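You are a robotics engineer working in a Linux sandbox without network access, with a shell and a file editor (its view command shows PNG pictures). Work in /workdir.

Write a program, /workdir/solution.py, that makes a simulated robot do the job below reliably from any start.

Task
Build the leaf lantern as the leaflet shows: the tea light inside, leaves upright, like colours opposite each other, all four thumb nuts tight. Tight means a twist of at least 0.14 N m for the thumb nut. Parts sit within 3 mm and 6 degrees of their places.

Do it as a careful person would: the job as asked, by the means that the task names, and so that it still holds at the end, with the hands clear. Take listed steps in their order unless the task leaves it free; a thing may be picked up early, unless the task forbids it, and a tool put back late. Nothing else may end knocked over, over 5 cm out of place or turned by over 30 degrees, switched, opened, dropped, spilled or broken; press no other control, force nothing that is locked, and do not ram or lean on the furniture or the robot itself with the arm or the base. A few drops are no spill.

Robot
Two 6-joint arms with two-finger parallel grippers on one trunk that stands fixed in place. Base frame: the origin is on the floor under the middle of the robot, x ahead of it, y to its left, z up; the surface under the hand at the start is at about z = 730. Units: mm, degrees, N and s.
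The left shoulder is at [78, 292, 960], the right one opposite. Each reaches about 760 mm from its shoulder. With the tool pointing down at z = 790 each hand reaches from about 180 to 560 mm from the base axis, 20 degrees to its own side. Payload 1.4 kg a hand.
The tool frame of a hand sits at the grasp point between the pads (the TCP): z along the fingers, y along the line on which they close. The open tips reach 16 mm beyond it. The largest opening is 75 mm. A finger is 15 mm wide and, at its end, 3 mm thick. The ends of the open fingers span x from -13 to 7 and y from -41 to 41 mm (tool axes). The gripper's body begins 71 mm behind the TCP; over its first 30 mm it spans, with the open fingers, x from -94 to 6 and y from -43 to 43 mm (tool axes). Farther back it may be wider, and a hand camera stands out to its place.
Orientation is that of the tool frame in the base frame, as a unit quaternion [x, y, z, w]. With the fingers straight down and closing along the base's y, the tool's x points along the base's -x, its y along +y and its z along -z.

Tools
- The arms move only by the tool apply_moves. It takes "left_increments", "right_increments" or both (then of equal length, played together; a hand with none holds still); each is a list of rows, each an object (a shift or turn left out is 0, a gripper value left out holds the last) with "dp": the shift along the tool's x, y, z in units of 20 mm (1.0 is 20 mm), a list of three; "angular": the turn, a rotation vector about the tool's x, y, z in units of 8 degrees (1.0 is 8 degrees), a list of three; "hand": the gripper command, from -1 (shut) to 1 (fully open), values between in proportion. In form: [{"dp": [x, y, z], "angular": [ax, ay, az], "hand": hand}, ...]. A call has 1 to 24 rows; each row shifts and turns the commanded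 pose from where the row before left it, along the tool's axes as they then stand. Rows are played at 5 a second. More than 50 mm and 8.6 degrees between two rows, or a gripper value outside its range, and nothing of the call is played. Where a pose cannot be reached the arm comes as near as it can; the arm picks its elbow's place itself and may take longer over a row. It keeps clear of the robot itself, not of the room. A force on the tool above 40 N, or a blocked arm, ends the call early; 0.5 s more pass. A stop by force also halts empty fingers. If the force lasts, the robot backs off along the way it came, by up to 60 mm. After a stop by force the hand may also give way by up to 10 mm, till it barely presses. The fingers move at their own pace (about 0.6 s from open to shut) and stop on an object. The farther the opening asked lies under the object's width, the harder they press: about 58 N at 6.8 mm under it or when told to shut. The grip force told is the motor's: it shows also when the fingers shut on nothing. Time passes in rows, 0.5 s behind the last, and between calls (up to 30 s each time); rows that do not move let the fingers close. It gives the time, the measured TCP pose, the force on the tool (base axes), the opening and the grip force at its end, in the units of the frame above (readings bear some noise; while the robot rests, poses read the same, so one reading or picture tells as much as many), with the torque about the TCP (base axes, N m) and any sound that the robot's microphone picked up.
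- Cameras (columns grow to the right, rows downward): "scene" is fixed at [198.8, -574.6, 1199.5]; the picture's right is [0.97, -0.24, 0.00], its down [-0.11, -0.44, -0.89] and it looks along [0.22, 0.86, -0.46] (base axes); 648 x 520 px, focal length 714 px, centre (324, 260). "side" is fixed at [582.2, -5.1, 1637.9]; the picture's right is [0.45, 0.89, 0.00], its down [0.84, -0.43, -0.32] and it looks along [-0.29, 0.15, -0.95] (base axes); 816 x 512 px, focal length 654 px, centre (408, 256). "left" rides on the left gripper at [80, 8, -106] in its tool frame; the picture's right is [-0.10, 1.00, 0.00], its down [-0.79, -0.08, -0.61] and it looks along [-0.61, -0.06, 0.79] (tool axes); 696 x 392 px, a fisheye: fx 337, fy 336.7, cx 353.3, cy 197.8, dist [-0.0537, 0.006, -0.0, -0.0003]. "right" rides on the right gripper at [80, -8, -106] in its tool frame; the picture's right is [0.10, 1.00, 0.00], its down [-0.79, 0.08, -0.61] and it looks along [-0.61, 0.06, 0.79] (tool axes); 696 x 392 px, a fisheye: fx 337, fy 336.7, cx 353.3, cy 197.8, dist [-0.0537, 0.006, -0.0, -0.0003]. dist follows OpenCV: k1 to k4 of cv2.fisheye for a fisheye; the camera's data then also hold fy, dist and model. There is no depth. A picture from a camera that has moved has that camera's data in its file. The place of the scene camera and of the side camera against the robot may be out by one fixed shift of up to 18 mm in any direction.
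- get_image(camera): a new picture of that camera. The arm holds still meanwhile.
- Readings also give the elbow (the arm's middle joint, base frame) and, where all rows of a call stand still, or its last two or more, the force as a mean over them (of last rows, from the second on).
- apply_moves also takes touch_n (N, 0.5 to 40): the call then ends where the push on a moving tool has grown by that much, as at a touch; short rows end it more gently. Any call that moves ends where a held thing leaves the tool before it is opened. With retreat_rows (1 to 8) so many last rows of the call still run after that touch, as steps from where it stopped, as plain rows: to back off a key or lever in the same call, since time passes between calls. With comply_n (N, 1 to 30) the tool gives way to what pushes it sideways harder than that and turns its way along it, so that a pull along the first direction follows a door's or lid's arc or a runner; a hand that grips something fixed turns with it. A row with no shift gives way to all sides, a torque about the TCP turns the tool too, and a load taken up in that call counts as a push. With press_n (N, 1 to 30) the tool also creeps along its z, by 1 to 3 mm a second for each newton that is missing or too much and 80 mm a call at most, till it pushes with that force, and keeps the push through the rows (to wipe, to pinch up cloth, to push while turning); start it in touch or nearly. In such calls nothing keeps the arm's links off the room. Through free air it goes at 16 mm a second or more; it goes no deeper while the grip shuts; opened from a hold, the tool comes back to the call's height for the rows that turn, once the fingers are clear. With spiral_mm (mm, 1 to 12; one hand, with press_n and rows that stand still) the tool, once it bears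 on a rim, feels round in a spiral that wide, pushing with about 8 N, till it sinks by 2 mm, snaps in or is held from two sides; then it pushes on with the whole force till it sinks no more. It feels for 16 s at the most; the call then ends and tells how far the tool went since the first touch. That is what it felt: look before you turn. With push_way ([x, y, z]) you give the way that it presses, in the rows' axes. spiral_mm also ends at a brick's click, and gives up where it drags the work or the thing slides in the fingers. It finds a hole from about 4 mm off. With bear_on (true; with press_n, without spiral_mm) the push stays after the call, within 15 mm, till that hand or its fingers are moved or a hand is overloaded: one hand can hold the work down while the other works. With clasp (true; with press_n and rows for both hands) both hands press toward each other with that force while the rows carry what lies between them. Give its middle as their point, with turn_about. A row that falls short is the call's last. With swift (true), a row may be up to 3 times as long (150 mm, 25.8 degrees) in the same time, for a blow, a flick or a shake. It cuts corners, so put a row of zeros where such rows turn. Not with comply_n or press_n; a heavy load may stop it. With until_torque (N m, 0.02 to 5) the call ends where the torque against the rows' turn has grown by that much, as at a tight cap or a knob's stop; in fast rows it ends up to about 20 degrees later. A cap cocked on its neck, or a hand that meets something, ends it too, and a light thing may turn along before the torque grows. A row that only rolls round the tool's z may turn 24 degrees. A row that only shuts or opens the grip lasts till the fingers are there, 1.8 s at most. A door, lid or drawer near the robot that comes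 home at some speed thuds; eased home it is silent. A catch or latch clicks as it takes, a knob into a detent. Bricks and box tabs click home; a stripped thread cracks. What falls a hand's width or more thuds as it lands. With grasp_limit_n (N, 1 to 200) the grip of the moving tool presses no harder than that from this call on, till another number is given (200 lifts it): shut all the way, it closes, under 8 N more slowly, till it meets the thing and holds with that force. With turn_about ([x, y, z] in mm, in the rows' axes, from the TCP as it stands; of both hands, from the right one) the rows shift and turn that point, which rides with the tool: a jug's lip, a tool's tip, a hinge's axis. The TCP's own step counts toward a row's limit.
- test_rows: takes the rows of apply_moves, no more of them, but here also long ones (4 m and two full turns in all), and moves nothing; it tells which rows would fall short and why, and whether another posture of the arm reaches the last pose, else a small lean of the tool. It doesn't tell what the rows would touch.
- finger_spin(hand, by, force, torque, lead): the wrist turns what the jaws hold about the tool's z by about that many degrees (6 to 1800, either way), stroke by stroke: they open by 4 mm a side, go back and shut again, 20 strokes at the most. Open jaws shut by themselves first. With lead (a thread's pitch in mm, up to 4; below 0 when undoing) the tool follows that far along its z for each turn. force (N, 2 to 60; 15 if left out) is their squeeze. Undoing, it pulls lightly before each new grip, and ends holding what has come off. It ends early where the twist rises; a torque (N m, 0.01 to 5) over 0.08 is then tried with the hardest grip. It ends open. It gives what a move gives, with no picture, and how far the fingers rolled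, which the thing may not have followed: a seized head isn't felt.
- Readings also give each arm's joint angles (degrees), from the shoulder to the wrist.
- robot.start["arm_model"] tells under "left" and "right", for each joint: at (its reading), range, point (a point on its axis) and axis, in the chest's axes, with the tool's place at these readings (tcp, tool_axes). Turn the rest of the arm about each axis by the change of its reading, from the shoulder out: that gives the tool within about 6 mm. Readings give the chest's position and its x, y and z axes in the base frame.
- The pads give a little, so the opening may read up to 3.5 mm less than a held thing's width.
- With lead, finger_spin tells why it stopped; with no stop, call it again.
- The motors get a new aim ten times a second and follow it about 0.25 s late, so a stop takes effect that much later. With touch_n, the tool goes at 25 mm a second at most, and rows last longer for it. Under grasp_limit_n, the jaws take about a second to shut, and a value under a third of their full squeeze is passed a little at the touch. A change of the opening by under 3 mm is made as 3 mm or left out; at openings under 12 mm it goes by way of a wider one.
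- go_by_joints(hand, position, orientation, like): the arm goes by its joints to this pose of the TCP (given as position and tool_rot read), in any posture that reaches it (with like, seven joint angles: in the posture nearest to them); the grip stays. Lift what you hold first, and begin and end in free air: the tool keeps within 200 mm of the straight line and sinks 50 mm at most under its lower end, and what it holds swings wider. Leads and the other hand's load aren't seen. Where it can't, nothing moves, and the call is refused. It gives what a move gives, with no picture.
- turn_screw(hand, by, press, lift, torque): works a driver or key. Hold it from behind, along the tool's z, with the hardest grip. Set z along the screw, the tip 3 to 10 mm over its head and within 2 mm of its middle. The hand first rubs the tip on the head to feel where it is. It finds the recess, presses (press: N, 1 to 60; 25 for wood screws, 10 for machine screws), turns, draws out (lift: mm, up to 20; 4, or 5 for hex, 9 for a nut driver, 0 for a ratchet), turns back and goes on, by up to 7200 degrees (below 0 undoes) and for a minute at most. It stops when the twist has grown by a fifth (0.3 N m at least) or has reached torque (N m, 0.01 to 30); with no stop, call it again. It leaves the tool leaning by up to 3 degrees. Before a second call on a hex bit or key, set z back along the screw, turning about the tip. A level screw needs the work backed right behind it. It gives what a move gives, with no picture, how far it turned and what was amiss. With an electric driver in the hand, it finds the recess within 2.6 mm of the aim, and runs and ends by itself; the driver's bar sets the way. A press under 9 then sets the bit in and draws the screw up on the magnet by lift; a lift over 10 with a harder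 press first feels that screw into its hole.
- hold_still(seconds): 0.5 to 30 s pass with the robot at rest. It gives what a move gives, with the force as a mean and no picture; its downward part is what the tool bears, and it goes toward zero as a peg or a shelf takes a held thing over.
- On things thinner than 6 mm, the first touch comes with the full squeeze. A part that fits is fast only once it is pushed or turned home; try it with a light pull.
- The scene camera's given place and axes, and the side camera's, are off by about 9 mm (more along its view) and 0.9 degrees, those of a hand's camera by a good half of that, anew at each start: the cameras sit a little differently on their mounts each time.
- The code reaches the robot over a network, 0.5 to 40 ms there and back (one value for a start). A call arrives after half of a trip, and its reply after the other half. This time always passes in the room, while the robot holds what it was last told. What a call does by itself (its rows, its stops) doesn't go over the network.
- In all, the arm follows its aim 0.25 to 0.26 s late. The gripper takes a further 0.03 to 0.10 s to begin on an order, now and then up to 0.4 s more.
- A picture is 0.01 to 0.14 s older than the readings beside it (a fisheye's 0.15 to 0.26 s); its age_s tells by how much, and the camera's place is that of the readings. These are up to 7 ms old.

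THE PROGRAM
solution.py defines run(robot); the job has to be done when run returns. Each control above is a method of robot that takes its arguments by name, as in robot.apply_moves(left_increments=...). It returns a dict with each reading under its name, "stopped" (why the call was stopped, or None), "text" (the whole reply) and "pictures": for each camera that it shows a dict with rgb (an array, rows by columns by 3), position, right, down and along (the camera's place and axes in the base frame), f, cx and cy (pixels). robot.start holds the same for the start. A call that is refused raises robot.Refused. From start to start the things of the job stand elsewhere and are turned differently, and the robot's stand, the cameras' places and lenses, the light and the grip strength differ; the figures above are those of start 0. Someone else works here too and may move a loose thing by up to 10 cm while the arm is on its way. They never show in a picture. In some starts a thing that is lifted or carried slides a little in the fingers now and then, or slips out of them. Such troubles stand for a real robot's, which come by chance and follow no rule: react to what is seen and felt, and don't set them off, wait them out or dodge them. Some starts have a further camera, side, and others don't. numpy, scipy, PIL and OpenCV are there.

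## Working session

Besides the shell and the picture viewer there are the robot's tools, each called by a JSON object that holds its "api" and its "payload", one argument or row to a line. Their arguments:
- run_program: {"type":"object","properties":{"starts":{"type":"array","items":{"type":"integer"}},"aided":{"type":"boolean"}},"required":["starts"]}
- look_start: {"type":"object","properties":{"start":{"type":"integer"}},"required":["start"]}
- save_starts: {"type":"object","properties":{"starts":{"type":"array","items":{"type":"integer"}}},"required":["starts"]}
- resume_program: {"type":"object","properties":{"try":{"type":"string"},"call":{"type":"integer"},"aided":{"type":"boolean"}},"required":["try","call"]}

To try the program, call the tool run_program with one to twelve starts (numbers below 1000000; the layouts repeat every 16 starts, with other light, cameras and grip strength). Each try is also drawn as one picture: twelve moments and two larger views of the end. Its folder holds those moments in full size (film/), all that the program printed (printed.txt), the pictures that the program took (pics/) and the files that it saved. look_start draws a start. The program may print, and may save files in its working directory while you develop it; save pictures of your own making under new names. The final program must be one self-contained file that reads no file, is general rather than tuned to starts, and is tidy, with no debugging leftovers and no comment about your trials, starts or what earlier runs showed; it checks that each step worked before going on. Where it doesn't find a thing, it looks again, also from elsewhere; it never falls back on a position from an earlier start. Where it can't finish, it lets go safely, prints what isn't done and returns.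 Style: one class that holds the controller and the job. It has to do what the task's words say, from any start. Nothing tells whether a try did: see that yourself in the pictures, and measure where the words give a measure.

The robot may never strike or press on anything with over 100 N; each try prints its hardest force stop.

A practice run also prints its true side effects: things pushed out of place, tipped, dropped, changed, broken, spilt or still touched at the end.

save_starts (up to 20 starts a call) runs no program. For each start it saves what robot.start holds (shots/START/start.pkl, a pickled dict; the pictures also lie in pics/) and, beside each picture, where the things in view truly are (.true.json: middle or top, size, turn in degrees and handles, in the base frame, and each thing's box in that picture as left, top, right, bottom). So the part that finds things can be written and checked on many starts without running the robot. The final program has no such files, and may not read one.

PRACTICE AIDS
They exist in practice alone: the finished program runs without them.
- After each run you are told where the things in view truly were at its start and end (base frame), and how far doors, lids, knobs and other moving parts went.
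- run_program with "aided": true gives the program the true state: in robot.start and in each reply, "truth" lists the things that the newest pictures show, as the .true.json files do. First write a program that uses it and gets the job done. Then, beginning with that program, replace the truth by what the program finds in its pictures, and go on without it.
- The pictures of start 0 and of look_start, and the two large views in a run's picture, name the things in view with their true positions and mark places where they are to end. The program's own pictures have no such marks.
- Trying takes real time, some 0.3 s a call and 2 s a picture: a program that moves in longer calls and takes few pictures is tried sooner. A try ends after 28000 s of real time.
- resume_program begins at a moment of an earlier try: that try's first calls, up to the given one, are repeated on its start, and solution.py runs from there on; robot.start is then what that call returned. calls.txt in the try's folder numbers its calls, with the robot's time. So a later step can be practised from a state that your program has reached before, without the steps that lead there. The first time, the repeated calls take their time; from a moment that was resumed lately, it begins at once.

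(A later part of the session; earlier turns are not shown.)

```bash
cd /workdir; cat src/a_geometry.py src/b1_kit.py src/b2_arm.py
```

```text
"""Builds the leaf lantern with two arms, guided by the cameras on the hands.

All poses are 4 x 4 matrices in mm. The frame of the job is the robot's base frame with the
work board fixed in it; every look fits the outlines of the known parts to the pictures, which
gives the true pose of the hands and of the parts, whatever the arms' own readings say.
"""
from contextlib import suppress
from copy import copy
from functools import lru_cache
from itertools import islice, product
from types import SimpleNamespace

import cv2
import numpy as np
from scipy.linalg import block_diag
from scipy.spatial import ConvexHull, cKDTree
from scipy.spatial.transform import Rotation

HANDS = ("left", "right")
OTHER = {"left": "right", "right": "left"}
SIDE = {"left": 1, "right": -1}
X, Y, Z = np.eye(3)


# ---------------------------------------------------------------------------- poses

def turn(vector):
    """Rotation matrix of a rotation vector in degrees."""
    return cv2.Rodrigues(np.radians(np.asarray(vector, float)))[0]


def turn_of(matrix):
    """Rotation vector, in degrees, of a rotation matrix or a pose."""
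    return Rotation.from_matrix(matrix[:3, :3]).as_rotvec(degrees=True)


def pose(position=(0, 0, 0), rotation=np.eye(3)):
    result = np.eye(4)
    result[:3, :3], result[:3, 3] = rotation, position
    return result


def upright(position, yaw=0.0):
    return pose(position, turn(Z * yaw))


def pointing(position, yaw=0.0, tilt=0.0, roll=0.0):
    """Tool pose: fingers down, tilted toward the heading yaw and rolled about that heading."""
    return pose(position, turn(Z * yaw) @ turn(X * roll) @ turn(-Y * tilt) @ np.diag([-1.0, 1, -1]))


def inverse(frame):
    return pose(-frame[:3, :3].T @ frame[:3, 3], frame[:3, :3].T)


def place(frame, points):
    return np.asarray(points, float) @ frame[:3, :3].T + frame[:3, 3]


def shifted(frame, shift):
    return pose(frame[:3, 3] + shift, frame[:3, :3])


def nudged(frame, twist):
    """The frame shifted and turned along its own axes."""
    return frame @ pose(twist[:3], turn(twist[3:]))


def twist_between(start, end):
    step = inverse(start) @ end
    return np.r_[step[:3, 3], turn_of(step)]


def between(start, end, share):
    return nudged(start, share * twist_between(start, end))


def carried_spread(frame, doubt):
    """Covariance of a pose whose doubt is given along and about the axes of a frame fixed in it."""
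    rotation, lever = frame[:3, :3], np.cross(frame[:3, 3], np.radians(frame[:3, :3].T)).T
    effect = np.block([[rotation, lever], [np.zeros((3, 3)), rotation]])
    return effect @ np.diag(np.square(doubt)) @ effect.T


def yaw_of(frame):
    return np.degrees(np.arctan2(frame[1, 0], frame[0, 0]))


def lean_of(frame):
    return np.degrees(np.arccos(np.clip(frame[2, 2], -1, 1)))


def wrap(angle, period=360.0):
    return (angle + period / 2) % period - period / 2


def length(vectors):
    return np.linalg.norm(vectors, axis=-1)


def unit(vectors):
    return vectors / (length(vectors)[..., None] + 1e-12)


def circle(count):
    angles = (np.arange(count) + 0.5) * 2 * np.pi / count
    return np.stack([np.cos(angles), np.sin(angles), 0 * angles], 1)


# ---------------------------------------------------------------------------- lenses

def project(lens, points):
    """Pixels of points given in a camera's frame."""
    x, y, z = np.moveaxis(points, -1, 0)
    if lens.get("model") != "fisheye":
        z = np.maximum(z, 1e-6)
        return np.stack([lens["f"] * x / z + lens["cx"], lens["f"] * y / z + lens["cy"]], -1)
    radius = np.hypot(x, y) + 1e-9
    angle = np.minimum(np.arctan2(radius, z), 1.6)
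    scale = angle * np.polyval([*lens["dist"][::-1], 1], angle ** 2) / radius
    return np.stack([lens["f"] * scale * x + lens["cx"], lens["fy"] * scale * y + lens["cy"]], -1)


def camera_pose(picture):
    axes = np.array([picture["right"], picture["down"], picture["along"]]).T
    return pose(picture["position"], Rotation.from_matrix(axes).as_matrix())


# ---------------------------------------------------------------------------- shapes
# A shape is a list of pieces. An edge sample is a row of point, tangent and the normals of the
# two faces that meet there; a barrel is a round wall, whose outline depends on the viewpoint; a
# solid is a convex lump that hides what lies behind it.

def edge(start, end, face, other_face, step=3.0):
    start, end = np.array(start, float), np.array(end, float)
    count = max(1, int(length(end - start) / step))
    points = start + (np.arange(count)[:, None] + 1) / (count + 1) * (end - start)
    return [("edge", np.hstack([points, np.tile(np.r_[unit(end - start), face, other_face], (count, 1))]))]


def rim(corners, height, facing=1, step=3.0):
    """Edges of a level polygon: anticlockwise round a lump, clockwise round a hollow."""
    pieces = []
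    for a, b in zip(corners, np.roll(corners, -1, 0)):
        a, b = np.r_[a, height], np.r_[b, height]
        pieces += edge(a, b, unit(np.cross(b - a, Z)), facing * Z, step)
    return pieces


def rectangle(half_x, half_y, x=0.0, y=0.0):
    return np.array([[-1, -1], [1, -1], [1, 1], [-1, 1]]) * [half_x, half_y] + [x, y]


def uprights(corners, low, high, step=3.0):
    pieces = []
    for before, here, after in zip(np.roll(corners, 1, 0), corners, np.roll(corners, -1, 0)):
        faces = [unit(np.cross(np.r_[side, 0], Z)) for side in (here - before, after - here)]
        pieces += edge(np.r_[here, low], np.r_[here, high], *faces, step)
    return pieces


def solid(points):
    points = np.array(points, float)
    planes = np.unique(ConvexHull(points).equations.round(6), axis=0)
    middle = (points.min(0) + points.max(0)) / 2
    return [("solid", SimpleNamespace(points=points, planes=planes, middle=middle, radius=length(points - middle).max()))]


def lump(corners, low, high):
    return solid([[*corner, z] for corner in corners for z in (low, high)])


def block(corners, low, high, step=3.0):
    return rim(corners, high, 1, step) + rim(corners, low, -1, step) + uprights(corners, low, high, step) + lump(corners, low, high)


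def ring(radius, height, facing=1, outward=1, x=0.0, y=0.0, step=2.0):
    out = circle(max(8, int(2 * np.pi * radius / step)))
    return [("edge", np.hstack([radius * out + [x, y, height], np.cross(Z, out), outward * out, 0 * out + facing * Z]))]


def barrel(radius, low, high, x=0.0, y=0.0, step=3.0):
    count = max(2, int((high - low) / step))
    heights = low + (high - low) * (np.arange(count) + 1) / (count + 1)
    return [("barrel", np.array([[x, y, z, radius] for z in heights]))] + lump(radius * circle(12)[:, :2] + [x, y], low, high)


def drum(radius, low, high, step=2.0):
    return ring(radius, high, 1, step=step) + ring(radius, low, -1, step=step) + barrel(radius, low, high, step=step)


def shape(pieces, dark=False):
    def of(kind):
        return [piece for name, piece in pieces if name == kind]
    return SimpleNamespace(edges=np.vstack(of("edge") + [np.zeros((0, 12))]), barrels=np.vstack(of("barrel") + [np.zeros((0, 4))]),
                           solids=of("solid"), dark=dark)


def outline(form, eye):
    """Points, tangents and outward directions (zero on a crease) of the edges that face the eye, and which are dark inside."""
    points, tangents, one, two = np.split(form.edges, 4, 1)
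    sight = unit(eye - points)
    first, second = (sight * one).sum(1), (sight * two).sum(1)
    seen = np.maximum(first, second) > 0.03
    outward = (one + two) * (np.minimum(first, second) < 0)[:, None]
    axis, radius = form.barrels[:, :3], form.barrels[:, 3:]
    toward = (eye - axis) * [1, 1, 0]
    cosine = np.minimum(radius / (length(toward)[:, None] + 1e-9), 1)
    walls = [unit(toward) * cosine + side * np.cross(Z, unit(toward)) * np.sqrt(1 - cosine ** 2) for side in (1, -1)]
    return (np.vstack([points[seen], *(axis + radius * wall for wall in walls)]), np.vstack([tangents[seen], np.tile(Z, (2 * len(axis), 1))]),
            np.vstack([outward[seen], *walls]), np.repeat([form.dark, False], [seen.sum(), 2 * len(axis)]))


def hidden(form, eye, points, margin):
    """Which points the shape, grown by the margin, hides from the eye (all in its own frame)."""
    result = np.zeros(len(points), bool)
    rays = points - eye
    squares = (rays ** 2).sum(1)
    for body in form.solids:
        share = np.clip(rays @ (body.middle - eye) / squares, 0, 1)
        near = np.nonzero(length(eye + share[:, None] * rays - body.middle) < body.radius + 2 * abs(margin))[0]
        if len(near):
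            slope = rays[near] @ body.planes[:, :3].T
            slope[np.abs(slope) < 1e-9] = 1e-9
            crossing = (margin - body.planes @ np.r_[eye, 1]) / slope
            enter = np.where(slope < 0, crossing, 0).max(1)
            result[near] |= enter < np.minimum(np.where(slope > 0, crossing, 1).min(1), 1)
    return result


# ---------------------------------------------------------------------------- the kit
# Each part has its origin in the middle of its foot. The board's is in the middle of its top.

BOARD_TOP = 739.0                           # about; in the robot's frame
BOARD, TABLE = np.array([175.0, 360.0]), -9.0  # half the board's size, and the height of the table under it
MAT = np.array([55.0, 0.0, 1.0])            # middle of the mat's top on the board
BASE_TOP, SEAT, ROD_TIP = 15.0, 11.0, 126.0  # heights on the base: its top, its hollows, the rods' tips
CORNERS = rectangle(50, 50)                 # the rods
POST_HEIGHT, PANE_HEIGHT, NUT_HEIGHT, DOME_PLUG = 100.0, 98.0, 14.1, 10.0
ROOF_PLATE, ROOF_HEIGHT, COLLAR = 5.7, 21.8, 26.0
ROOF_SEAT = SEAT + POST_HEIGHT
NUT_DOWN = ROOF_SEAT + ROOF_PLATE
NUT_LEAD_IN, NUT_GRIP, PITCH = 3.4, 4.0, 1.0  # how far a nut slips on unturned, how high the fingertips hold it, its thread
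CELL = 1.5                                  # grid on which things are searched for
PAD = np.array([0.0, 0.0, 7.0])             # middle of the pads in the tool frame


def board_shape():
    return shape(rim(rectangle(95, 95, *MAT[:2]), MAT[2], step=4) + rim(rectangle(*BOARD), 0, step=12))


def room_shape():
    """The racks, and the leaflet that leans back behind the board."""
    pieces = lump(rectangle(18, 108, -50, 232.5), 0, 12)
    for y in (-265, -205):
        pieces += lump(rectangle(83, 6, 62.5, y), 0, 21)
    for step in range(12):
        pieces += lump(rectangle(80, 360, 280 + 13 * step), TABLE, 25 * step + 15)
    return shape(pieces)


def base_shape():
    pieces = block(rectangle(66, 66), 0, BASE_TOP)
    for x, y in CORNERS:
        pieces += barrel(3, BASE_TOP, ROD_TIP - 10, x, y, step=4) + barrel(3, ROD_TIP - 10, ROD_TIP - 1, x, y, step=1.5)
    return shape(pieces, dark=True)


def post_shape():
    quarter = np.array([[-10, -10], [-2.2, -10], [-2.2, -6], [2.2, -6], [2.2, -10]])
    section = np.vstack([quarter @ turn(Z * angle)[:2, :2].T for angle in (0, 90, 180, 270)])
    square = rectangle(10, 10)
    return shape(rim(section, POST_HEIGHT, 1, 2) + rim(section, 0, -1, 2) + uprights(square, 0, POST_HEIGHT)
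                 + lump(square, 0, POST_HEIGHT), dark=True)


def pane_shape():
    return shape(block(rectangle(43, 1.5), 0, PANE_HEIGHT), dark=True)


def roof_shape():
    pieces = block(rectangle(66, 66), 0, ROOF_PLATE) + barrel(COLLAR, ROOF_PLATE, ROOF_HEIGHT)
    pieces += ring(19.9, ROOF_HEIGHT, outward=-1) + ring(COLLAR, ROOF_HEIGHT)
    return shape(pieces, dark=True)


def nut_shape():
    bore = ring(3.3, NUT_HEIGHT, outward=-1, step=1) + ring(3.3, 0, -1, -1, step=1)
    return shape(drum(10.8, 4, NUT_HEIGHT, 1.5) + bore + ring(6.8, 0, -1, step=2.5) + barrel(6.8, 0, 4))


def light_shape():
    return shape(drum(18.3, 0, 16) + lump(3.5 * circle(6)[:, :2], 16, 33))


def dome_shape():
    cap = np.vstack([29 * circle(16) + (DOME_PLUG + 1) * Z, 8 * circle(16) + 21.5 * Z])
    return shape(ring(29, DOME_PLUG + 1) + ring(5.5, 36.7, step=1) + barrel(6, 22, 36, step=1.5) + solid(cap)
                 + lump(18 * circle(12)[:, :2], 0, DOME_PLUG))


def platform_shape():
    """The front of the robot, in its own frame."""
    pieces = lump(rectangle(155, 410), BOARD_TOP, 863)
    for side in (-1, 1):
        pieces += lump(65 * circle(12)[:, :2] + [60, 300 * side], 868, 1030)
    return shape(pieces)


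def gripper_shape(opening):
    """The outlines of the fingers as the hand's own camera sees them, and the bulk of the hand."""
    pieces = []
    for side in (-1, 1):
        def at(x, y, z):
            return np.array([x, side * (opening / 2 + y), z])
        tip, knuckle, root = at(7, 2.89, 16), at(7.1, 7.65, -11.7), at(7.05, 21.95, -46.1)
        pieces += edge(tip, knuckle, X, side * Y, 1.5) + edge(knuckle, root, X, side * Y, 1.5)
        pieces += edge(at(-19, 0.15, -1), at(-48, 2.05, -33), -side * Y, -X + Z, 1.5)
        pieces += edge(at(7, 1.3, 16), at(7, 2.5, 16), X, Z)
        pieces += solid([tip, knuckle, at(7, 0, 16), at(-8, 0, 16), at(-8, 3, 16), at(7, 0, -11.7), at(-29, 1, -11.7), at(-29, 6, -11.7)])
        pieces += solid([knuckle, at(7, 0, -11.7), at(-29, 1, -11.7), at(-29, 6, -11.7), *(at(x, y, -51) for x in (-70, 7) for y in (3, 24))])
        pieces += solid([at(x, y, z) for x in (-94, 7) for y in (3, 25) for z in (-50, -71)])
    pieces += lump(rectangle(50, 44, -44), -101, -68) + lump(36 * circle(8)[:, :2] + [-44, 0], -260, -101)
    pieces += lump(rectangle(38, 12, 30), -132, -108)
    return shape(pieces, dark=True)


def skin(form, spacing=6.0):
    """Points that cover the solids of a shape."""
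    points = []
    for body in form.solids:
        for a, b, c in body.points[ConvexHull(body.points).simplices]:
            count = int(max(length(b - a), length(c - a), length(c - b)) / spacing) + 1
            shares = np.array([(i, j) for i in range(count + 1) for j in range(count + 1 - i)]) / count
            points.append(a + shares @ [b - a, c - a])
    points = np.vstack(points)
    return points[np.unique((points / (0.6 * spacing)).round(), axis=0, return_index=True)[1]]


@lru_cache(maxsize=None)
def gripper_skin(opening):
    return skin(shape([("solid", body) for body in gripper_shape(opening).solids] + lump(rectangle(17, 24, 82), -126, -90)))


def grip(height, tilt, yaw=0.0, roll=0.0):
    """Tool pose in a part's frame with the middle of the pads at that height."""
    return pointing(height * Z, yaw, tilt, roll) @ pose(-PAD)


def grip_above(height, tilt, yaw=0.0):
    """The same, with the lowest corner of the fingers at that height."""
    return grip(height + 9 * np.cos(np.radians(tilt)) + 7.5 * abs(np.sin(np.radians(tilt))), tilt, yaw)


def squared(tool):
    """The grip that this one turns into once the part is free to lie flat against the pads."""
    pads = tool @ pose(PAD)
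    return pose(pads[:3, 3], turn(np.degrees(np.cross(pads[:3, 1], unit(pads[:3, 1] * [1, 1, 0])))) @ pads[:3, :3]) @ pose(-PAD)


def centred(tool, square):
    """The same for a grip as it was seen, with the part's axis midway between the pads and, if it is square, a face flat on them."""
    pads = tool @ pose(PAD)
    across = unit(pads[:3, 1] * [1, 1, 0]).round(0 if square else 9)
    return pose(pads[:3, 3] - (pads[:3, 3] @ across) * across, turn(np.degrees(np.cross(pads[:3, 1], across))) @ pads[:3, :3]) @ pose(-PAD)


def stance(top, height, symmetry):
    """The level outline that a part shows at that height when it stands upright."""
    edges = shape(top).edges
    return SimpleNamespace(edges=edges, height=height, radius=length(edges[:, :2]).max(), yaws=list(np.arange(0, symmetry, 2.5)) or [0.0])


def kind(form, title, material, jaws, rise, lift, symmetry, grips, upright_stance, leans=(), waist=0.0, paint=None):
    """What the robot needs to know about a kind of part.

    jaws holds what they read on it, what they need to go round it, and to leave it; they come down to it from rise mm above; lift
    frees it from where it stands; it looks the same after a turn of symmetry degrees; grips are pairs of a cost and a tool pose in its
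    frame. When it has fallen, it rests at one of the leans, and is taken at the height of its waist. paint are points of its material."""
    points = skin(form)
    middle = (points.min(0) + points.max(0)) / 2
    if paint is None:
        paint = points[np.linspace(0, len(points) - 1, 50).astype(int)]
        paint = paint - 1.5 * unit(paint - middle)
    return SimpleNamespace(form=form, skin=points, middle=middle, small=length(points - middle).max() < 40, title=title, material=material,
                           paint=paint, width=jaws[0], opening=jaws[1], release=jaws[2], rise=rise, lift=lift, grips=grips,
                           turns=[upright([0, 0, 0], yaw) for yaw in range(0, 360, symmetry)], stance=upright_stance, leans=(0, *leans), waist=waist)


def leaning(kind, tool):
    """How a part, held with this grip, stands on the board: a small one leans as far as the hand needs to stay clear of the board."""
    tilt = np.degrees(np.arctan2(-tool[2, 0], -tool[2, 2]))
    lean = pose(rotation=turn(kind.small * (tilt - np.clip(tilt, -30, 44)) * tool[:3, 1]))
    return shifted(lean, -min(place(lean, kind.skin)[:, 2].min(), place(lean @ tool, gripper_skin(kind.release))[:, 2].min() - 1.5) * Z)


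def seat(frame, entry=0.0, hover=25.0, parent="base", sweep=0, free=False):
    """A place for a part. From entry mm above, it is guided; it comes down from hover mm above; there it is turned by sweep degrees.
    On a free one it may stand turned any way."""
    return SimpleNamespace(frame=frame, entry=entry, hover=hover, parent=parent, sweep=sweep, free=free)


TILTS = (0, 10, 20, 30, 40, -15, -30)
PLATE = rim(rectangle(66, 66), 0, step=CELL)
COLLAR_GRIPS = [(abs(t - 20) / 5, grip_above(ROOF_PLATE + 2.5, t, yaw)) for t in TILTS[:5] for yaw in range(0, 360, 15)]
KINDS = {
    "base": kind(base_shape(), "base", "black", (5, 24, 22), 55, 0, 360,
                 [(abs(t - 20) / 5, pose([*corner, 0]) @ grip(90, t, np.degrees(np.arctan2(*-corner[::-1])) + yaw))
                  for t in TILTS[:5] for corner in CORNERS for yaw in range(-75, 76, 25)], stance(PLATE, BASE_TOP, 90)),
    "lantern": kind(base_shape(), "lantern", "black", (50.5, 70, 66), 35, 8, 360,
                    [(cost, pose(ROOF_SEAT * Z) @ tool) for cost, tool in COLLAR_GRIPS], stance(PLATE, ROOF_SEAT + ROOF_PLATE, 90)),
    "light": kind(light_shape(), "tea light", "white", (35.5, 52, 41), 45, 45, 15,
                  [(abs(t - 10) / 5, grip_above(5, t)) for t in (*TILTS, 25, 35)], stance(ring(18.3, 0, step=1), 16, 0), (90, 132), 8,
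                  np.vstack([radius * circle(12) + 15 * Z for radius in (8, 12, 16)])),
    "post": kind(post_shape(), "post", "black", (19.3, 35, 30), 48, 45, 90,
                 [(abs(t - 20) / 5 + (h - 70) / 5, grip(h, t)) for t in range(0, 51, 5) for h in (70, 84)],
                 stance(rim(rectangle(10, 10), 0, step=1), POST_HEIGHT, 90), (90,), 76),
    "pane": kind(pane_shape(), "pane", "black", (2.1, 22, 14), 32, 36, 180,
                 [(abs(t - 15) / 5, grip(86, t)) for t in range(0, 51, 5)]
                 + [(abs(t - 15) / 5 + 4 + abs(roll), grip(90, t, 0, roll)) for t in (5, 15, 25) for roll in range(-19, 20, 2)],
                 None, (90,), paint=shape(rim(rectangle(40, 46, 0, 49), 0, step=7)).edges[:, [0, 2, 1]]),
    "roof": kind(roof_shape(), "roof", "black", (50.5, 70, 64), 45, 45, 90,
                 [entry for k, entry in enumerate(COLLAR_GRIPS) if k % 24 < 6], stance(PLATE, ROOF_PLATE, 90), (180,)),
    "nut": kind(nut_shape(), "thumb nut", "brass", (20, 35, 32), 45, 45, 15, [(abs(t - 10) / 4, grip_above(NUT_GRIP, t)) for t in TILTS],
                stance(ring(10.8, 0, step=1), NUT_HEIGHT, 0), (90, 180), 9),
    "dome": kind(dome_shape(), "dome", "brass", (11, 28, 24), 45, 45, 15, [(abs(t - 15) / 5, grip_above(24, t)) for t in TILTS],
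                 stance(ring(29, 0, step=1), DOME_PLUG + 1, 0), (45, 130), 30),
}
POSTS, PANES, NUTS = ([f"{name}{k}" for k in range(4)] for name in ("post", "pane", "nut"))
LIGHT_SEAT = seat(pose(12 * Z), 3, 120)
POST_SEATS = [seat(pose([*CORNERS[k], SEAT]), ROD_TIP - SEAT, 125) for k in (1, 2, 0, 3)]
PANE_SEATS = [seat(upright([x, y, SEAT], 90 * (y == 0)), POST_HEIGHT, 110) for x, y in ((50, 0), (0, 50), (0, -50), (-50, 0))]
NUT_SEATS = [seat(pose([*CORNERS[k], ROD_TIP - NUT_LEAD_IN]), NUT_LEAD_IN, 18, sweep=60) for k in (1, 3, 2, 0)]
PIN_SPOTS = [turn(Z * yaw) @ [53, along, NUT_DOWN] for yaw in (0, 90, 180, 270) for along in (-20, 0, 20)]
RACK_SLOTS = [seat(upright([-5 + 45 * k, -235, 0], 90), 21, 32, None) for k in range(4)]
ROOF_PLACE = seat(pose(ROOF_SEAT * Z), ROD_TIP - ROOF_SEAT, 25)
DOME_SEAT = seat(pose((ROOF_SEAT + ROOF_HEIGHT - DOME_PLUG) * Z), DOME_PLUG, 22)


# ---------------------------------------------------------------------------- the arms

SHOULDER = np.array([60.1, 300.0, 959.9])
SHOULDER_OFFSET, UPPER_ARM, FOREARM, WRIST_LINK, ELBOW_BEND = 20.0, 264.0, 252.2, 74.0, 13.76
WRIST = np.array([-44.0, 0.0, -166.3])      # in the tool frame
MOTOR = skin(shape(lump(rectangle(32, 31, -62), -34, 34)), 15)   # sticks out of the wrist, and does not roll with the hand
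JOINT_LOW, JOINT_HIGH = np.array([-140, -85, 5, -85, 8, -108]), np.array([140, 112, 170, 86, 172, 108])


def joints_of(hand, tool):
    """Joint angles for a tool pose in the robot's frame, and about how many mm it is from a limit."""
    wrist = place(tool, WRIST) - SHOULDER * [1, SIDE[hand], 1]
    heading = np.degrees(np.arctan2(wrist[1], wrist[0]))
    axes = turn(-Z * heading) @ tool[:3, :3]
    pitch = np.arctan2(-axes[2, 2], axes[0, 2])
    out = np.hypot(*wrist[:2]) - SHOULDER_OFFSET - WRIST_LINK * np.cos(pitch)
    up = wrist[2] + WRIST_LINK * np.sin(pitch)
    span = np.hypot(out, up)
    elbow = np.arccos(np.clip((span ** 2 - UPPER_ARM ** 2 - FOREARM ** 2) / (2 * UPPER_ARM * FOREARM), -1, 1))
    lift = np.arctan2(out, up) - np.arctan2(FOREARM * np.sin(elbow), UPPER_ARM + FOREARM * np.cos(elbow))
    back = -np.array([np.sin(pitch), 0, np.cos(pitch)]) @ axes
    lift, elbow, pitch, swing, roll = np.degrees([lift, elbow, pitch, np.arcsin(axes[1, 2]), np.arctan2(-back[1], back[0])])
    elbow += ELBOW_BEND
    angles = np.array([heading, lift, elbow, pitch + 90 - lift - elbow, 90 - swing, roll])
    return angles, min(UPPER_ARM + FOREARM - span, 4 * np.minimum(angles - JOINT_LOW, JOINT_HIGH - angles).min())


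def tool_of(hand, angles):
    """Tool pose in the robot's frame for these joint angles."""
    heading, lift, elbow, bend, swing, roll = angles
    slopes = np.radians([lift, lift + elbow - ELBOW_BEND, lift + elbow + bend])
    links = np.array([UPPER_ARM, FOREARM, WRIST_LINK])
    wrist = turn(Z * heading) @ [SHOULDER_OFFSET + links @ np.sin(slopes), 0, links @ np.cos(slopes)]
    axes = turn(Z * heading) @ turn(Y * (lift + elbow + bend)) @ turn(X * (swing - 90)) @ turn(Z * roll)
    return pose(SHOULDER * [1, SIDE[hand], 1] + wrist - axes @ WRIST, axes)


def with_motor(bulk, roll):
    """These points of a hand and those of its wrist's motor, in the tool frame."""
    return np.vstack([bulk, WRIST + MOTOR @ turn(Z * roll)])


def arm_balls(hand, tool, opening):
    """Centres and radii of balls that cover an arm, in the robot's frame."""
    heading, lift, elbow, bend, _, roll = joints_of(hand, tool)[0]
    slopes = np.radians([lift, lift + elbow - ELBOW_BEND, lift + elbow + bend])
    links = np.c_[np.sin(slopes), 0 * slopes, np.cos(slopes)] * np.c_[[UPPER_ARM, FOREARM, WRIST_LINK]]
    steps = np.cumsum(np.repeat(links / np.c_[[6, 6, 2]], [6, 6, 2], 0), 0) + SHOULDER_OFFSET * X
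    centres = place(upright(SHOULDER * [1, SIDE[hand], 1], heading), steps)
    own = np.array([[x, side * y, z, radius] for side in (-1, 1) for x, y, z, radius in (
        (-3, opening / 2, 0, 19), (-15, opening / 2 + 5, -38, 30), (-60, opening / 2 + 5, -55, 30), (-15, 22, -85, 38), (-70, 22, -85, 38),
        (-44, 0, -130, 45), (30, 0, -120, 20), (82, 6, -108, 32))] + [[*WRIST + MOTOR.mean(0) @ turn(Z * roll), 42]])
    return np.vstack([np.c_[centres, np.full(len(centres), 55)], np.c_[place(tool, own[:, :3]), own[:, 3]]])


def meets_robot(tool, opening):
    """Whether a hand at this pose, in the robot's frame, would come nearer to the trunk or a shoulder than the arms allow."""
    x, y, z = place(tool, gripper_skin(round(opening))).T
    return ((x < 169) & (z < 877) | (np.hypot(x - SHOULDER[0], np.abs(y) - SHOULDER[1]) < 75) & (z < 1030)).any()
```

```bash
cd /workdir; cat src/c_class.py src/g_plan.py
```

```text
# An arm is off by: fixed offsets of its joints, their play and sag at the present posture, the
# place of the robot against the board, and the place of the fingers on the wrist.
ARM_DOUBT = np.array([0.3, 0.5, 0.5, 2.5, 2.0, 3.0, 0.12, 0.04, 0.07, 0.13, 0.13, 0.1,
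                      25, 25, 4, 0.5, 0.7, 4, 0.8, 0.8, 0.8, 0.2, 0.2, 0.2])
PLAY_RANGE = np.array([0.5, 25, 25, 25, 25, 25])     # joint travel over which the play is forgotten
LOOK_DOUBT = np.array([0.2, 0.2, 0.2, 0.04, 0.04, 0.04])
IN_GRIP = np.array([0.6, 0.3, 0.6, 0.4, 1.5, 0.6])   # how a thing can move between the pads
SEATED = np.array([0.4, 0.4, 0.4, 0.3, 0.3, 0.8])    # how a part can move in its seat
ON_ROD = np.array([0.25, 0.25, 0.4, 0.05, 0.05, 0.01])  # how a nut can move on its rod
FLAT = np.array([1.0, 1.0, 0.02, 0.01, 0.01, 1.0])   # how a thing that lies flat can move
TIPPED = np.array([1.0, 1.0, 0.3, 0.3, 0.3, 1.0])    # and one that lies across an edge
PROPPED = np.array([1.0, 1.0, 1.0, 1.5, 1.5, 1.5])   # and one that leans on something
FULL_SQUEEZE, NUT_SQUEEZE = 200, 50         # in N; under the second, the fingers slip on a nut before its thread is harmed
TIGHT = 0.27                                # twist for the nuts in N m, with a margin for the friction in the joints
FREE_TURNS = 5.5                            # turns that a nut surely runs before it meets the roof
TRIES = 8

# Poses of the left hand, as position, heading and tilt in the robot's frame; the right one mirrors them.
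REST = ((290, 420, 970), 0, 0)
VANTAGES = (((400, 280, 940), 0, 5), ((420, 100, 940), 0, 10), ((350, 30, 940), 5, 8), ((310, 150, 950), -10, 12),
            ((260, 150, 950), -90, -10), ((440, 180, 940), -75, 10), ((420, 360, 950), -80, 0),
            ((270, 330, 950), -90, -10), ((250, 20, 945), -80, 0), ((340, 110, 930), -35, 20), ((300, 150, 950), 70, 0), ((300, 330, 950), 0, -5))


def mirrored(hand, position, yaw, tilt):
    return pointing(np.multiply(position, [1, SIDE[hand], 1]), SIDE[hand] * yaw, tilt)


def lying(parent, local, slack, rest=None):
    """How a part lies: on what, in which pose, how freely, and about which pose it stays if it does."""
    return {"parent": parent, "local": local, "slack": slack, "rest": rest}


def seated(seat):
    return lying(seat.parent, seat.frame, ON_ROD) if seat.sweep else lying(seat.parent, seat.frame, SEATED, seat.frame)


class LanternBuilder:
    """The controller of both arms, and the job."""

    class Trouble(Exception):
        """A step did not work."""

    def __init__(self, robot):
        self.robot, self.reply = robot, robot.start
        self.parts, self.arms, self.missing = {}, {}, {}
        self.site, self.red, self.handled = pose(MAT), set(), None
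        self.twists, self.turned, self.barred = {name: [] for name in NUTS}, dict.fromkeys(NUTS, 0.0), []
        for hand in HANDS:
            reading = self.reading(hand)
            self.arms[hand] = SimpleNamespace(
                aim=reading, angles=joints_of(hand, reading)[0], opening=None, offsets=np.zeros(6), play=np.zeros(6),
                stand=np.eye(4), tool=np.eye(4), spread=np.diag(ARM_DOUBT ** 2), mount=None, load=None, held_width=0.0, release=0.0,
                watching=False)
            self.add(hand, None, reading)
        self.note(robot.start)

    # ------------------------------------------------------------------------ where the hands truly are

    def reading(self, hand):
        return pose(self.reply[hand + "_position"], Rotation.from_quat(self.reply[hand + "_tool_rot"]).as_matrix())

    def width(self, hand):
        return self.reply[hand + "_grip_width"]

    def true_pose(self, hand, reading, change=np.zeros(24)):
        """Where the tool is, over the board, when it reads like this."""
        arm = self.arms[hand]
        angles = joints_of(hand, reading)[0]
        bent = inverse(tool_of(hand, angles)) @ tool_of(hand, angles + arm.offsets + arm.play + change[:6] + change[6:12])
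        return nudged(np.eye(4), change[12:18]) @ arm.stand @ reading @ bent @ nudged(arm.tool, change[18:])

    def reading_for(self, hand, goal, rounds=3):
        reading = inverse(self.arms[hand].stand) @ goal
        for _ in range(rounds):
            reading = reading @ inverse(self.true_pose(hand, reading)) @ goal
        return reading

    def sensitivity(self, hand):
        reading = self.reading(hand)
        here = self.true_pose(hand, reading)
        return np.array([twist_between(here, self.true_pose(hand, reading, 0.01 * change)) for change in np.eye(24)]).T / 0.01

    def expected(self, hand):
        effect = self.sensitivity(hand)
        return self.true_pose(hand, self.reading(hand)), effect @ self.arms[hand].spread @ effect.T + np.diag(LOOK_DOUBT ** 2)

    def learn(self, hand, mean, spread):
        """Kalman update of the arm's errors with the pose that a look has given the hand."""
        arm, seen = self.arms[hand], self.parts[hand]
        gain = arm.spread @ self.sensitivity(hand).T @ np.linalg.inv(spread)
        change = gain @ twist_between(mean, seen.local)
        arm.spread = arm.spread - gain @ (spread - seen.spread) @ gain.T
        arm.offsets, arm.play = arm.offsets + change[:6], arm.play + change[6:12]
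        arm.stand, arm.tool = nudged(np.eye(4), change[12:18]) @ arm.stand, nudged(arm.tool, change[18:])

    def note(self, reply):
        """Takes in the readings of a reply."""
        self.reply = reply
        for hand, arm in self.arms.items():
            angles = joints_of(hand, self.reading(hand))[0]
            kept = np.ones(24)
            kept[6:12] = np.exp(-np.maximum(np.abs(angles - arm.angles) - 0.05, 0) / PLAY_RANGE)
            arm.angles, arm.play = angles, arm.play * kept[6:12]
            arm.spread = arm.spread * np.outer(kept, kept) + np.diag((1 - kept ** 2) * ARM_DOUBT ** 2)
            self.parts[hand].local = self.true_pose(hand, self.reading(hand))
            if arm.opening is None or abs(arm.opening - self.width(hand)) > 0.4:
                arm.opening = self.width(hand)
                self.parts[hand].form = gripper_shape(arm.opening)

    # ------------------------------------------------------------------------ moving

    def run_rows(self, hand, aims, opening=None, rest=1, pace=35.0, swing=8.0, **options):
        """Leads the commanded pose through these poses."""
        arm = self.arms[hand]
        steps, last = [], arm.aim
        for aim in aims:
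            twist = twist_between(last, aim)
            count = int(max(length(twist[:3]) / pace, length(twist[3:]) / swing)) + 1
            steps += [between(last, aim, (k + 1) / count) for k in range(count)]
            last = aim
        steps += [last] * rest
        while steps:
            batch, steps = steps[:24], steps[24:]
            twists = [twist_between(a, b) for a, b in zip([arm.aim] + batch, batch)]
            rows = [{"dp": (twist[:3] / 20).round(6).tolist(), "angular": (twist[3:] / 8).round(6).tolist()} for twist in twists]
            if opening is not None:
                rows[0]["hand"] = float(np.clip(opening / 37.5 - 1, -1, 1))
            self.note(self.robot.apply_moves(**{hand + "_increments": rows}, **options))
            cut_short = self.reply["stopped"] or any("out of reach" in key for key in self.reply)
            arm.aim = self.reading(hand) if cut_short else batch[-1]
            self.check_load(hand)
            if cut_short:
                self.bar(hand, self.true_pose(hand, last), f"did not get there: {self.reply['stopped'] or 'out of reach'}")

    def bar(self, hand, goal, reason):
        """Gives up on a pose; later plans keep away from it."""
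        self.barred.append((hand, goal))
        raise self.Trouble(f"the {hand} hand {reason}")

    def check_load(self, hand):
        name = self.arms[hand].load
        if name and (self.width(hand) < self.arms[hand].held_width - 1.4 or "left the tool" in (self.reply["stopped"] or "")):
            self.arms[hand].load = None
            self.lose(name, "slipped out of the fingers")

    def go(self, hand, goal, **options):
        self.run_rows(hand, [self.reading_for(hand, goal)], **options)

    def set_opening(self, hand, opening, **options):
        self.run_rows(hand, [], opening, **options)

    def correct(self, hand, goal, gain=1.0, **options):
        """A short move from where the hand truly is, which keeps the lead of the command over the tool."""
        here = self.where(hand)
        if length((goal - here)[:2, 3]) > 65:
            self.bar(hand, goal, "is far from its work")
        step = inverse(self.reading_for(hand, here)) @ self.reading_for(hand, between(here, goal, gain))
        self.run_rows(hand, [self.arms[hand].aim @ step], **options)

    # ------------------------------------------------------------------------ keeping clear

    def skyline(self, margin, without=(), floor=TABLE, extra=()):
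        """Height of what stands around, grown sideways by the margin, as a function of points."""
        bodies = [np.c_[rectangle(*BOARD), np.zeros(4)], np.c_[rectangle(95, 95, *MAT[:2]), np.ones(4)], *extra]
        for name, part in self.parts.items():
            if not set(self.chain(name)) & {*HANDS, *without}:
                bodies += [place(self.where(name), body.points) for body in part.form.solids]
        heights, corner = np.full((901, 1301), TABLE, np.float32), np.array([500, 650])
        for points in sorted(bodies, key=lambda points: points[:, 2].max()):
            cv2.fillConvexPoly(heights, cv2.convexHull((16 * (points[:, :2] + corner)[:, ::-1]).astype(np.int32)), points[:, 2].max(), shift=4)
        heights = np.maximum(cv2.dilate(heights, cv2.getStructuringElement(cv2.MORPH_ELLIPSE, (2 * margin + 1,) * 2)), floor)

        def height(points):
            cells = np.clip((points[..., :2] + corner + 0.5).astype(int), 0, [900, 1300])
            return heights[cells[..., 0], cells[..., 1]]
        return height

    def bulk(self, hand, opening):
        """Points all over the hand and its load, in the tool frame."""
        loads = [place(inverse(self.where(hand)) @ self.where(name), part.kind.skin)
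                 for name, part in self.parts.items() if hand in list(self.chain(name))[1:]]
        return np.vstack([gripper_skin(round(opening)), *loads])

    @staticmethod
    def headroom(bulk, goals, skyline):
        return min((points[:, 2] - skyline(points)).min() for points in (place(goal, bulk) for goal in goals))

    def reach(self, hand, goals):
        """About how many mm the hardest of these poses lies within the arm's reach."""
        return min(joints_of(hand, self.reading_for(hand, goal, 1))[1] for goal in goals)

    def gaps(self, hand, goals, others, openings=(75, 75)):
        """Distances between the arms, with this hand at each of the goals and the other one at each of the others."""
        mine = np.array([self.balls(hand, goal, openings[0]) for goal in goals])[:, None, :, None]
        theirs = np.array([self.balls(OTHER[hand], goal, openings[1]) for goal in others])[:, None]
        return np.array([(length(balls[..., :3] - theirs[..., :3]) - balls[..., 3] - theirs[..., 3]).min((1, 2)) for balls in mine])

    def balls(self, hand, goal, opening):
        balls = arm_balls(hand, self.reading_for(hand, goal, 1), opening)
        balls[:, :3] = place(self.arms[hand].stand, balls[:, :3])
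        return np.vstack([balls, np.r_[place(goal, 25 * Z), 85]]) if self.arms[hand].load else balls

    def park(self, hand):
        rest = mirrored(hand, *REST)
        if length(twist_between(rest, self.arms[hand].aim)) > 20:
            self.travel(hand, self.true_pose(hand, rest), clearance=-np.inf)

    def crowded(self, hand, goals, opening, clearance):
        return self.gaps(hand, goals, [self.where(OTHER[hand])], (opening, self.width(OTHER[hand]))).min() < clearance

    def make_room(self, hand, goals, opening=75):
        if self.crowded(hand, goals, opening, 28):
            self.park(OTHER[hand])

    def travel(self, hand, goal, opening=None, clearance=28):
        """Takes the hand from one pose in free air to another, on an arc over whatever is in between.

        The other hand gives way first, if it would be passed with less than that clearance."""
        if length(twist_between(goal, self.where(hand))) < 12 and (opening is None or abs(opening - self.width(hand)) < 2):
            return
        aim, self.arms[hand].watching = self.reading_for(hand, goal), False
        start, end = joints_of(hand, self.arms[hand].aim)[0], joints_of(hand, aim)[0]
        span = self.width(hand) if opening is None else opening
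        bulk, tight, wide = self.bulk(hand, span), self.skyline(1), self.skyline(10, floor=28)
        shares = np.linspace(0, 1, 41)[1:, None]
        best = (np.inf, None)
        for rise, ramp, draw in [(0, 1, 0)] + list(product((6, 12, 20, 30), (0.4, 0.15), (0, 0.7, -0.7))):
            if rise >= best[0]:
                break
            arch = np.minimum(np.minimum(shares, 1 - shares) / ramp, 1)
            onward = shares if rise == 0 else np.clip((shares - 0.3 * ramp) / (1 - 0.6 * ramp), 0, 1)
            path = start + onward * (end - start) + arch * rise * np.array([0, -1, draw * 0.5, draw * 0.5, 0, 0])
            rolls, path = path[:, 5], [tool_of(hand, angles) for angles in np.clip(path, JOINT_LOW, JOINT_HIGH)]
            poses = [self.true_pose(hand, step) for step in path]
            points = np.array([place(step, with_motor(bulk, roll)) for step, roll in zip(poses, rolls)])
            cost = rise + 2 * np.clip(12 - (points[..., 2] - wide(points)).min(1), 0, 25).sum()
            if cost < best[0] and (points[..., 2] > tight(points)).all() and not any(meets_robot(step, span) for step in path[2:]):
                crowded = self.crowded(hand, poses[3::2], span, clearance)
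                best = min(best, (cost + 60 * crowded, path, crowded), key=lambda option: option[0])
        if best[1] is None:
            self.bar(hand, goal, "finds no free way")
        if best[2]:
            self.park(OTHER[hand])
        aims, last = [], self.arms[hand].aim
        for step, following in zip(best[1], best[1][1:]):
            twist = twist_between(last, following)
            if length(twist[:3]) > 30 or length(twist[3:]) > 7.5:
                aims.append(step)
                last = step
        self.run_rows(hand, aims + [aim], opening)
        if length(twist_between(aim, self.reading(hand))[:3]) > 7:
            self.arms[hand].aim = self.reading(hand)

    # ------------------------------------------------------------------------ choosing how to take a part

    def strain(self, hand, goal, rise, opening, skylines):
        """How awkward it is to come down to this pose from rise mm above; infinite where that can't be done."""
        goals = [shifted(goal, height * Z) for height in (rise, 0)]
        reading = self.reading_for(hand, goal, 1)
        joints = [joints_of(hand, shifted(reading, height * Z)) for height in (rise, 0)]
        margin = min(margin for _, margin in joints)
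        if margin < 4 or meets_robot(reading, opening):
            return np.inf
        failures = sum(length(twist_between(goal, barred) / [1, 1, 5, 0.3, 0.3, 0.3]) < 30 for other, barred in self.barred if other == hand)
        roll = joints[1][0][5]
        cramped = [self.headroom(with_motor(gripper_skin(opening), roll), goals, skyline) < 0.5 for skyline in skylines]
        if cramped[0] or failures > 1:
            return np.inf
        sight = np.linspace((goals[0] @ self.arms[hand].mount)[:3, 3], place(goal, PAD), 20)
        blind = (sight[:, 2] < skylines[1](sight)).any()
        across = max(0, 40 - SIDE[hand] * reading[1, 3]) / 25
        return max(0, 30 - margin) / 4 + abs(roll) / 40 + across + 3 * sum(cramped) + 8 * blind + 8 * failures

    def skylines(self, *without, extra=()):
        return [self.skyline(margin, without, extra=extra) for margin in (1, 3, 6)]

    def seat_pose(self, seat):
        return self.where(seat.parent) @ seat.frame

    def best_turn(self, hand, name, grip, seat, skylines, opening):
        """Strain and pose of the part for the easiest of the like ways in which it can sit in the seat, held with this grip."""
        kind, options = self.parts[name].kind, []
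        lean = leaning(kind, grip) if seat.free else None
        for spin in [upright([0, 0, 0], yaw) @ lean for yaw in range(0, 360, 30)] if seat.free else kind.turns:
            frame, strain = self.seat_pose(seat) @ spin, 0.0
            for yaw in range(0, seat.sweep + 1, 30):
                if strain < np.inf:
                    strain = max(strain, self.strain(hand, frame @ upright([0, 0, 0], -yaw) @ grip, seat.hover, opening, skylines))
            options.append((strain, spin))
        return min(options, key=lambda option: option[0])

    def plan(self, name, target, limit=np.inf, grips=None):
        """The hand and the grip that best take the part from where it is to the target seat; its cost is the limit if none does better."""
        part, kind, skylines = self.parts[name], self.parts[name].kind, self.skylines(name)
        source, best = seat(np.eye(4), hover=kind.rise, parent=name), SimpleNamespace(cost=limit, hand=None)
        held = part.parent in HANDS
        for cost, grip in [(0, inverse(part.local))] if held else sorted(grips or kind.grips, key=lambda entry: entry[0]):
            for hand in [part.parent] if held else HANDS:
                if cost < best.cost:
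                    first, spin = (0, np.eye(4)) if held else self.best_turn(hand, name, grip, source, skylines, kind.opening)
                    if cost + first < best.cost:
                        second, last_spin = self.best_turn(hand, name, squared(grip), target, skylines, kind.release)
                        if cost + first + second < best.cost:
                            end = self.seat_pose(target) @ last_spin
                            best = SimpleNamespace(cost=cost + first + second, name=name, hand=hand, grip=spin @ grip, end=end, goal=end @ squared(grip))
        return best

    def plan_righting(self, name):
        """How to take a part that has fallen over: from above, with the fingers slanted toward its foot as far as may be."""
        kind, skylines, options = self.parts[name].kind, self.skylines(name), []
        flips = [np.eye(4), pose(POST_HEIGHT * Z, turn(X * 180))][:1 + (name in POSTS)]
        for flip, spin, tilt in product(flips, kind.turns, range(-175, 180, 5)):
            frame = self.where(name) @ flip @ spin
            tool = frame @ grip(kind.waist, tilt)
            if tool[2, 2] < -0.6 and abs(tool[2, 1]) < (0.14 if kind.small else 0.72) and (kind.small or abs(tilt) < 85):
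                lift = max(0, 1.5 - self.headroom(gripper_skin(kind.opening), [tool], skylines[0]))
                tool = shifted(tool, lift * Z)
                options += [SimpleNamespace(cost=abs(tilt - 10) / 4 + lift / 2 + self.strain(hand, tool, kind.rise, kind.opening, skylines),
                                            hand=hand, frame=frame, grip=inverse(frame) @ tool) for hand in HANDS if lift < 9]
        spots = list(islice(self.free_spots(name), 20))
        for option in sorted(options, key=lambda option: option.cost):
            if option.cost < np.inf and any(self.best_turn(option.hand, name, option.grip, spot, skylines, kind.release)[0] < 12 for spot in spots):
                return option
        raise self.Trouble(f"no hand can take the {kind.title} from where it has fallen")

    def ease(self, name, frame, skylines):
        """The least cost of taking the part from this pose."""
        kind, best = self.parts[name].kind, np.inf
        for cost, grip in sorted(kind.grips, key=lambda entry: entry[0]):
            for hand in HANDS:
                if cost < best:
                    best = min(best, cost + self.best_turn(hand, name, grip, seat(frame, hover=kind.rise, parent=None), skylines, kind.opening)[0])
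        return best

    def lookout(self, hand, work):
        """A pose from which the hand can watch the lantern, across the line of sight of the other one at work there."""
        skylines, best = [self.skyline(margin) for margin in (8, 15)], (np.inf, None)
        sight = unit((work[0] @ self.arms[OTHER[hand]].mount)[:2, 2])
        for distance in (190, 220, 260):
            for bearing in SIDE[hand] * np.arange(60, 166, 15):
                way = turn(Z * bearing) @ X
                goal = pointing(self.where("base")[:3, 3] + distance * way + (130 + 0.35 * distance) * Z, bearing + 180, 30)
                cost = distance / 15 + 12 * (way[:2] @ sight) ** 2 - 3 * (length(goal[:3, 3] - self.where(hand)[:3, 3]) < 12)
                cost += self.strain(hand, goal, 0, 75, skylines)
                if cost < best[0] and self.gaps(hand, [goal], work).min() > 36:
                    best = (cost, goal)
        return best[1]

    def plan_strokes(self, name, pinned):
        """How one hand can turn a nut in long and easy strokes; if pinned, while the other one's fingertips hold the roof down.

        A stroke is a whole number of the nut's eight flats."""
        axis, skylines, best = self.rod_axis(name, NUT_DOWN + 1.5), self.skylines(name), SimpleNamespace(cost=np.inf)
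        yaws = np.arange(0, 360, 15)
        for hand in HANDS:
            pins = [(tilt / 10 + self.strain(OTHER[hand], pin, 20, 0, skylines), pin)
                    for spot in PIN_SPOTS if pinned and length(place(self.where("base"), spot) - axis[:3, 3]) > 100
                    for tilt in (10, 25, 40) for yaw in yaws[::2] for pin in [self.where("base") @ pose(spot) @ grip_above(2.5, tilt, yaw)]]
            pins = [(cost, pin) for cost, pin in pins if cost < np.inf] + [(40, self.true_pose(OTHER[hand], mirrored(OTHER[hand], *REST)))]
            for tilt in (0, 10, 20, 30):
                grip = grip_above(NUT_GRIP, tilt)
                goals = [axis @ upright([0, 0, 0], yaw) @ grip for yaw in yaws]
                gaps = self.gaps(hand, goals, [pin for _, pin in pins], (34, 0))
                strains = np.c_[[self.strain(hand, goal, 20, 34, skylines) for goal in goals]] + np.where(gaps < 12, np.inf, np.maximum(35 - gaps, 0) / 5)
                for flats in (1, 2, 3, 4):
                    costs = np.max([np.roll(strains, k, 0) for k in range(3 * flats + 1)], 0) + [cost for cost, _ in pins] + tilt / 10 + 30 / flats
                    first, choice = np.unravel_index(costs.argmin(), costs.shape)
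                    if costs.min() < best.cost:
                        best = SimpleNamespace(cost=costs.min(), name=name, hand=hand, grip=grip, first=yaws[first], last=yaws[first] - 45 * flats,
                                               pin=pins[choice][1] if choice < len(pins) - 1 else None, anchor=axis[:3, 3], pull=0)
        if best.cost == np.inf:
            raise self.Trouble("no hand can turn the thumb nut there")
        return best

    # ------------------------------------------------------------------------ choosing where to work

    def lane(self, site):
        """The strip of board over which the base slides between its mat and the site."""
        return np.vstack([place(frame, np.c_[rectangle(66, 66), np.full(4, 15)]) for frame in (pose(MAT), self.where("base"), site)])

    def surroundings(self, name, site):
        """Skylines as they will be when the part's turn comes."""
        lantern = place(pose(MAT) if name == "dome" else site, np.c_[rectangle(66, 66), np.full(4, 135)])
        return self.skylines(name, "base", extra=[lantern])

    def in_lane(self, names, site):
        """Which of these things stand in the way of the base."""
        lane = self.skyline(10, self.parts, extra=[self.lane(site)])
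        return [name for name in names if lane(place(self.where(name), skin(self.parts[name].form))).max() > 5]

    def loose(self):
        return [name for name in ("light", *NUTS, "dome") if name in self.parts and not self.parts[name].parent]

    def choose_site(self):
        """Where the lantern can be built with the least trouble: the panes need it within close reach of the hands."""
        base, home, best = self.parts["base"], self.where("base"), (np.inf, None)
        spots = [place(self.where("platform"), [x, y, BOARD_TOP]) for x in (415, 395, 375) for y in range(-40, 61, 20)]
        for site in [home, *(pose(spot * [1, 1, 0]) for spot in spots)]:
            if site is not home and (self.in_lane(["room", "roof", *POSTS, *PANES], site) or site[0, 3] < 72 - BOARD[0]):
                continue
            cost = (site is not home) * (8 + 4 * len(self.in_lane(self.loose(), site)) + length(site[:3, 3] - home[:3, 3]) / 50)
            base.local = site
            for place_for_pane in PANE_SEATS:
                cost += self.plan(PANES[1], place_for_pane, best[0] - cost).cost if cost < best[0] else 0
            base.local = home
            if cost < best[0]:
                best = (cost, site)
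        if best[1] is None:
            raise self.Trouble("there is no place where the hands reach all round the lantern")
        return best[1]

    def free_spots(self, name):
        """Seats on the board for a part that is to be put down, the handiest first."""
        part = self.parts[name]
        if name in PANES:
            others = [self.where(other)[:3, 3] for other in PANES if other in self.parts and other != name]
            yield from (slot for slot in RACK_SLOTS if all(length(slot.frame[:3, 3] - other) > 20 for other in others))
            return
        radius = length(part.kind.skin[:, :2]).max()
        taken, ground = self.skyline(int(radius) + 22, [name], extra=[self.lane(self.site)]), self.skyline(int(radius), self.parts)
        spots = np.mgrid[radius + 12 - BOARD[0]:BOARD[0] - radius:16, radius + 12 - BOARD[1]:BOARD[1] - radius:16, 0:1].reshape(3, -1).T
        spots = spots[(taken(spots) < 1.5) & (ground(spots) == 0)]
        handy = length(place(inverse(self.where("platform")), spots)[:, :2] - [350, 0])
        spots = spots[np.argsort(length(spots - self.where(name)[:3, 3]) + handy)]
        while len(spots):
            yield seat(upright(spots[0], yaw_of(self.where(name))), hover=part.kind.lift, parent=None, free=True)
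            spots = spots[length(spots - spots[0]) > 30]

    def plan_aside(self, name, onward=None):
        """A free spot for the part, and the plan for taking it there. From there it is easily taken, to the onward seat if one is given."""
        part, later, best = self.parts[name], self.surroundings(name, self.site), (np.inf, None, None)
        for count, spot in enumerate(self.free_spots(name)):
            if count > (5 if best[0] < np.inf else 40):
                break
            plan = self.plan(name, spot, best[0])
            if plan.hand:
                self.parts[name] = SimpleNamespace(**dict(vars(part), local=upright(spot.frame[:3, 3], yaw_of(plan.end)), parent=None))
                cost = plan.cost + (self.plan(name, onward, best[0] - plan.cost).cost if onward else self.ease(name, self.where(name), later))
                self.parts[name] = part
                if cost < best[0] - 0.01:
                    best = (cost, plan, spot)
        return best[1:]
```

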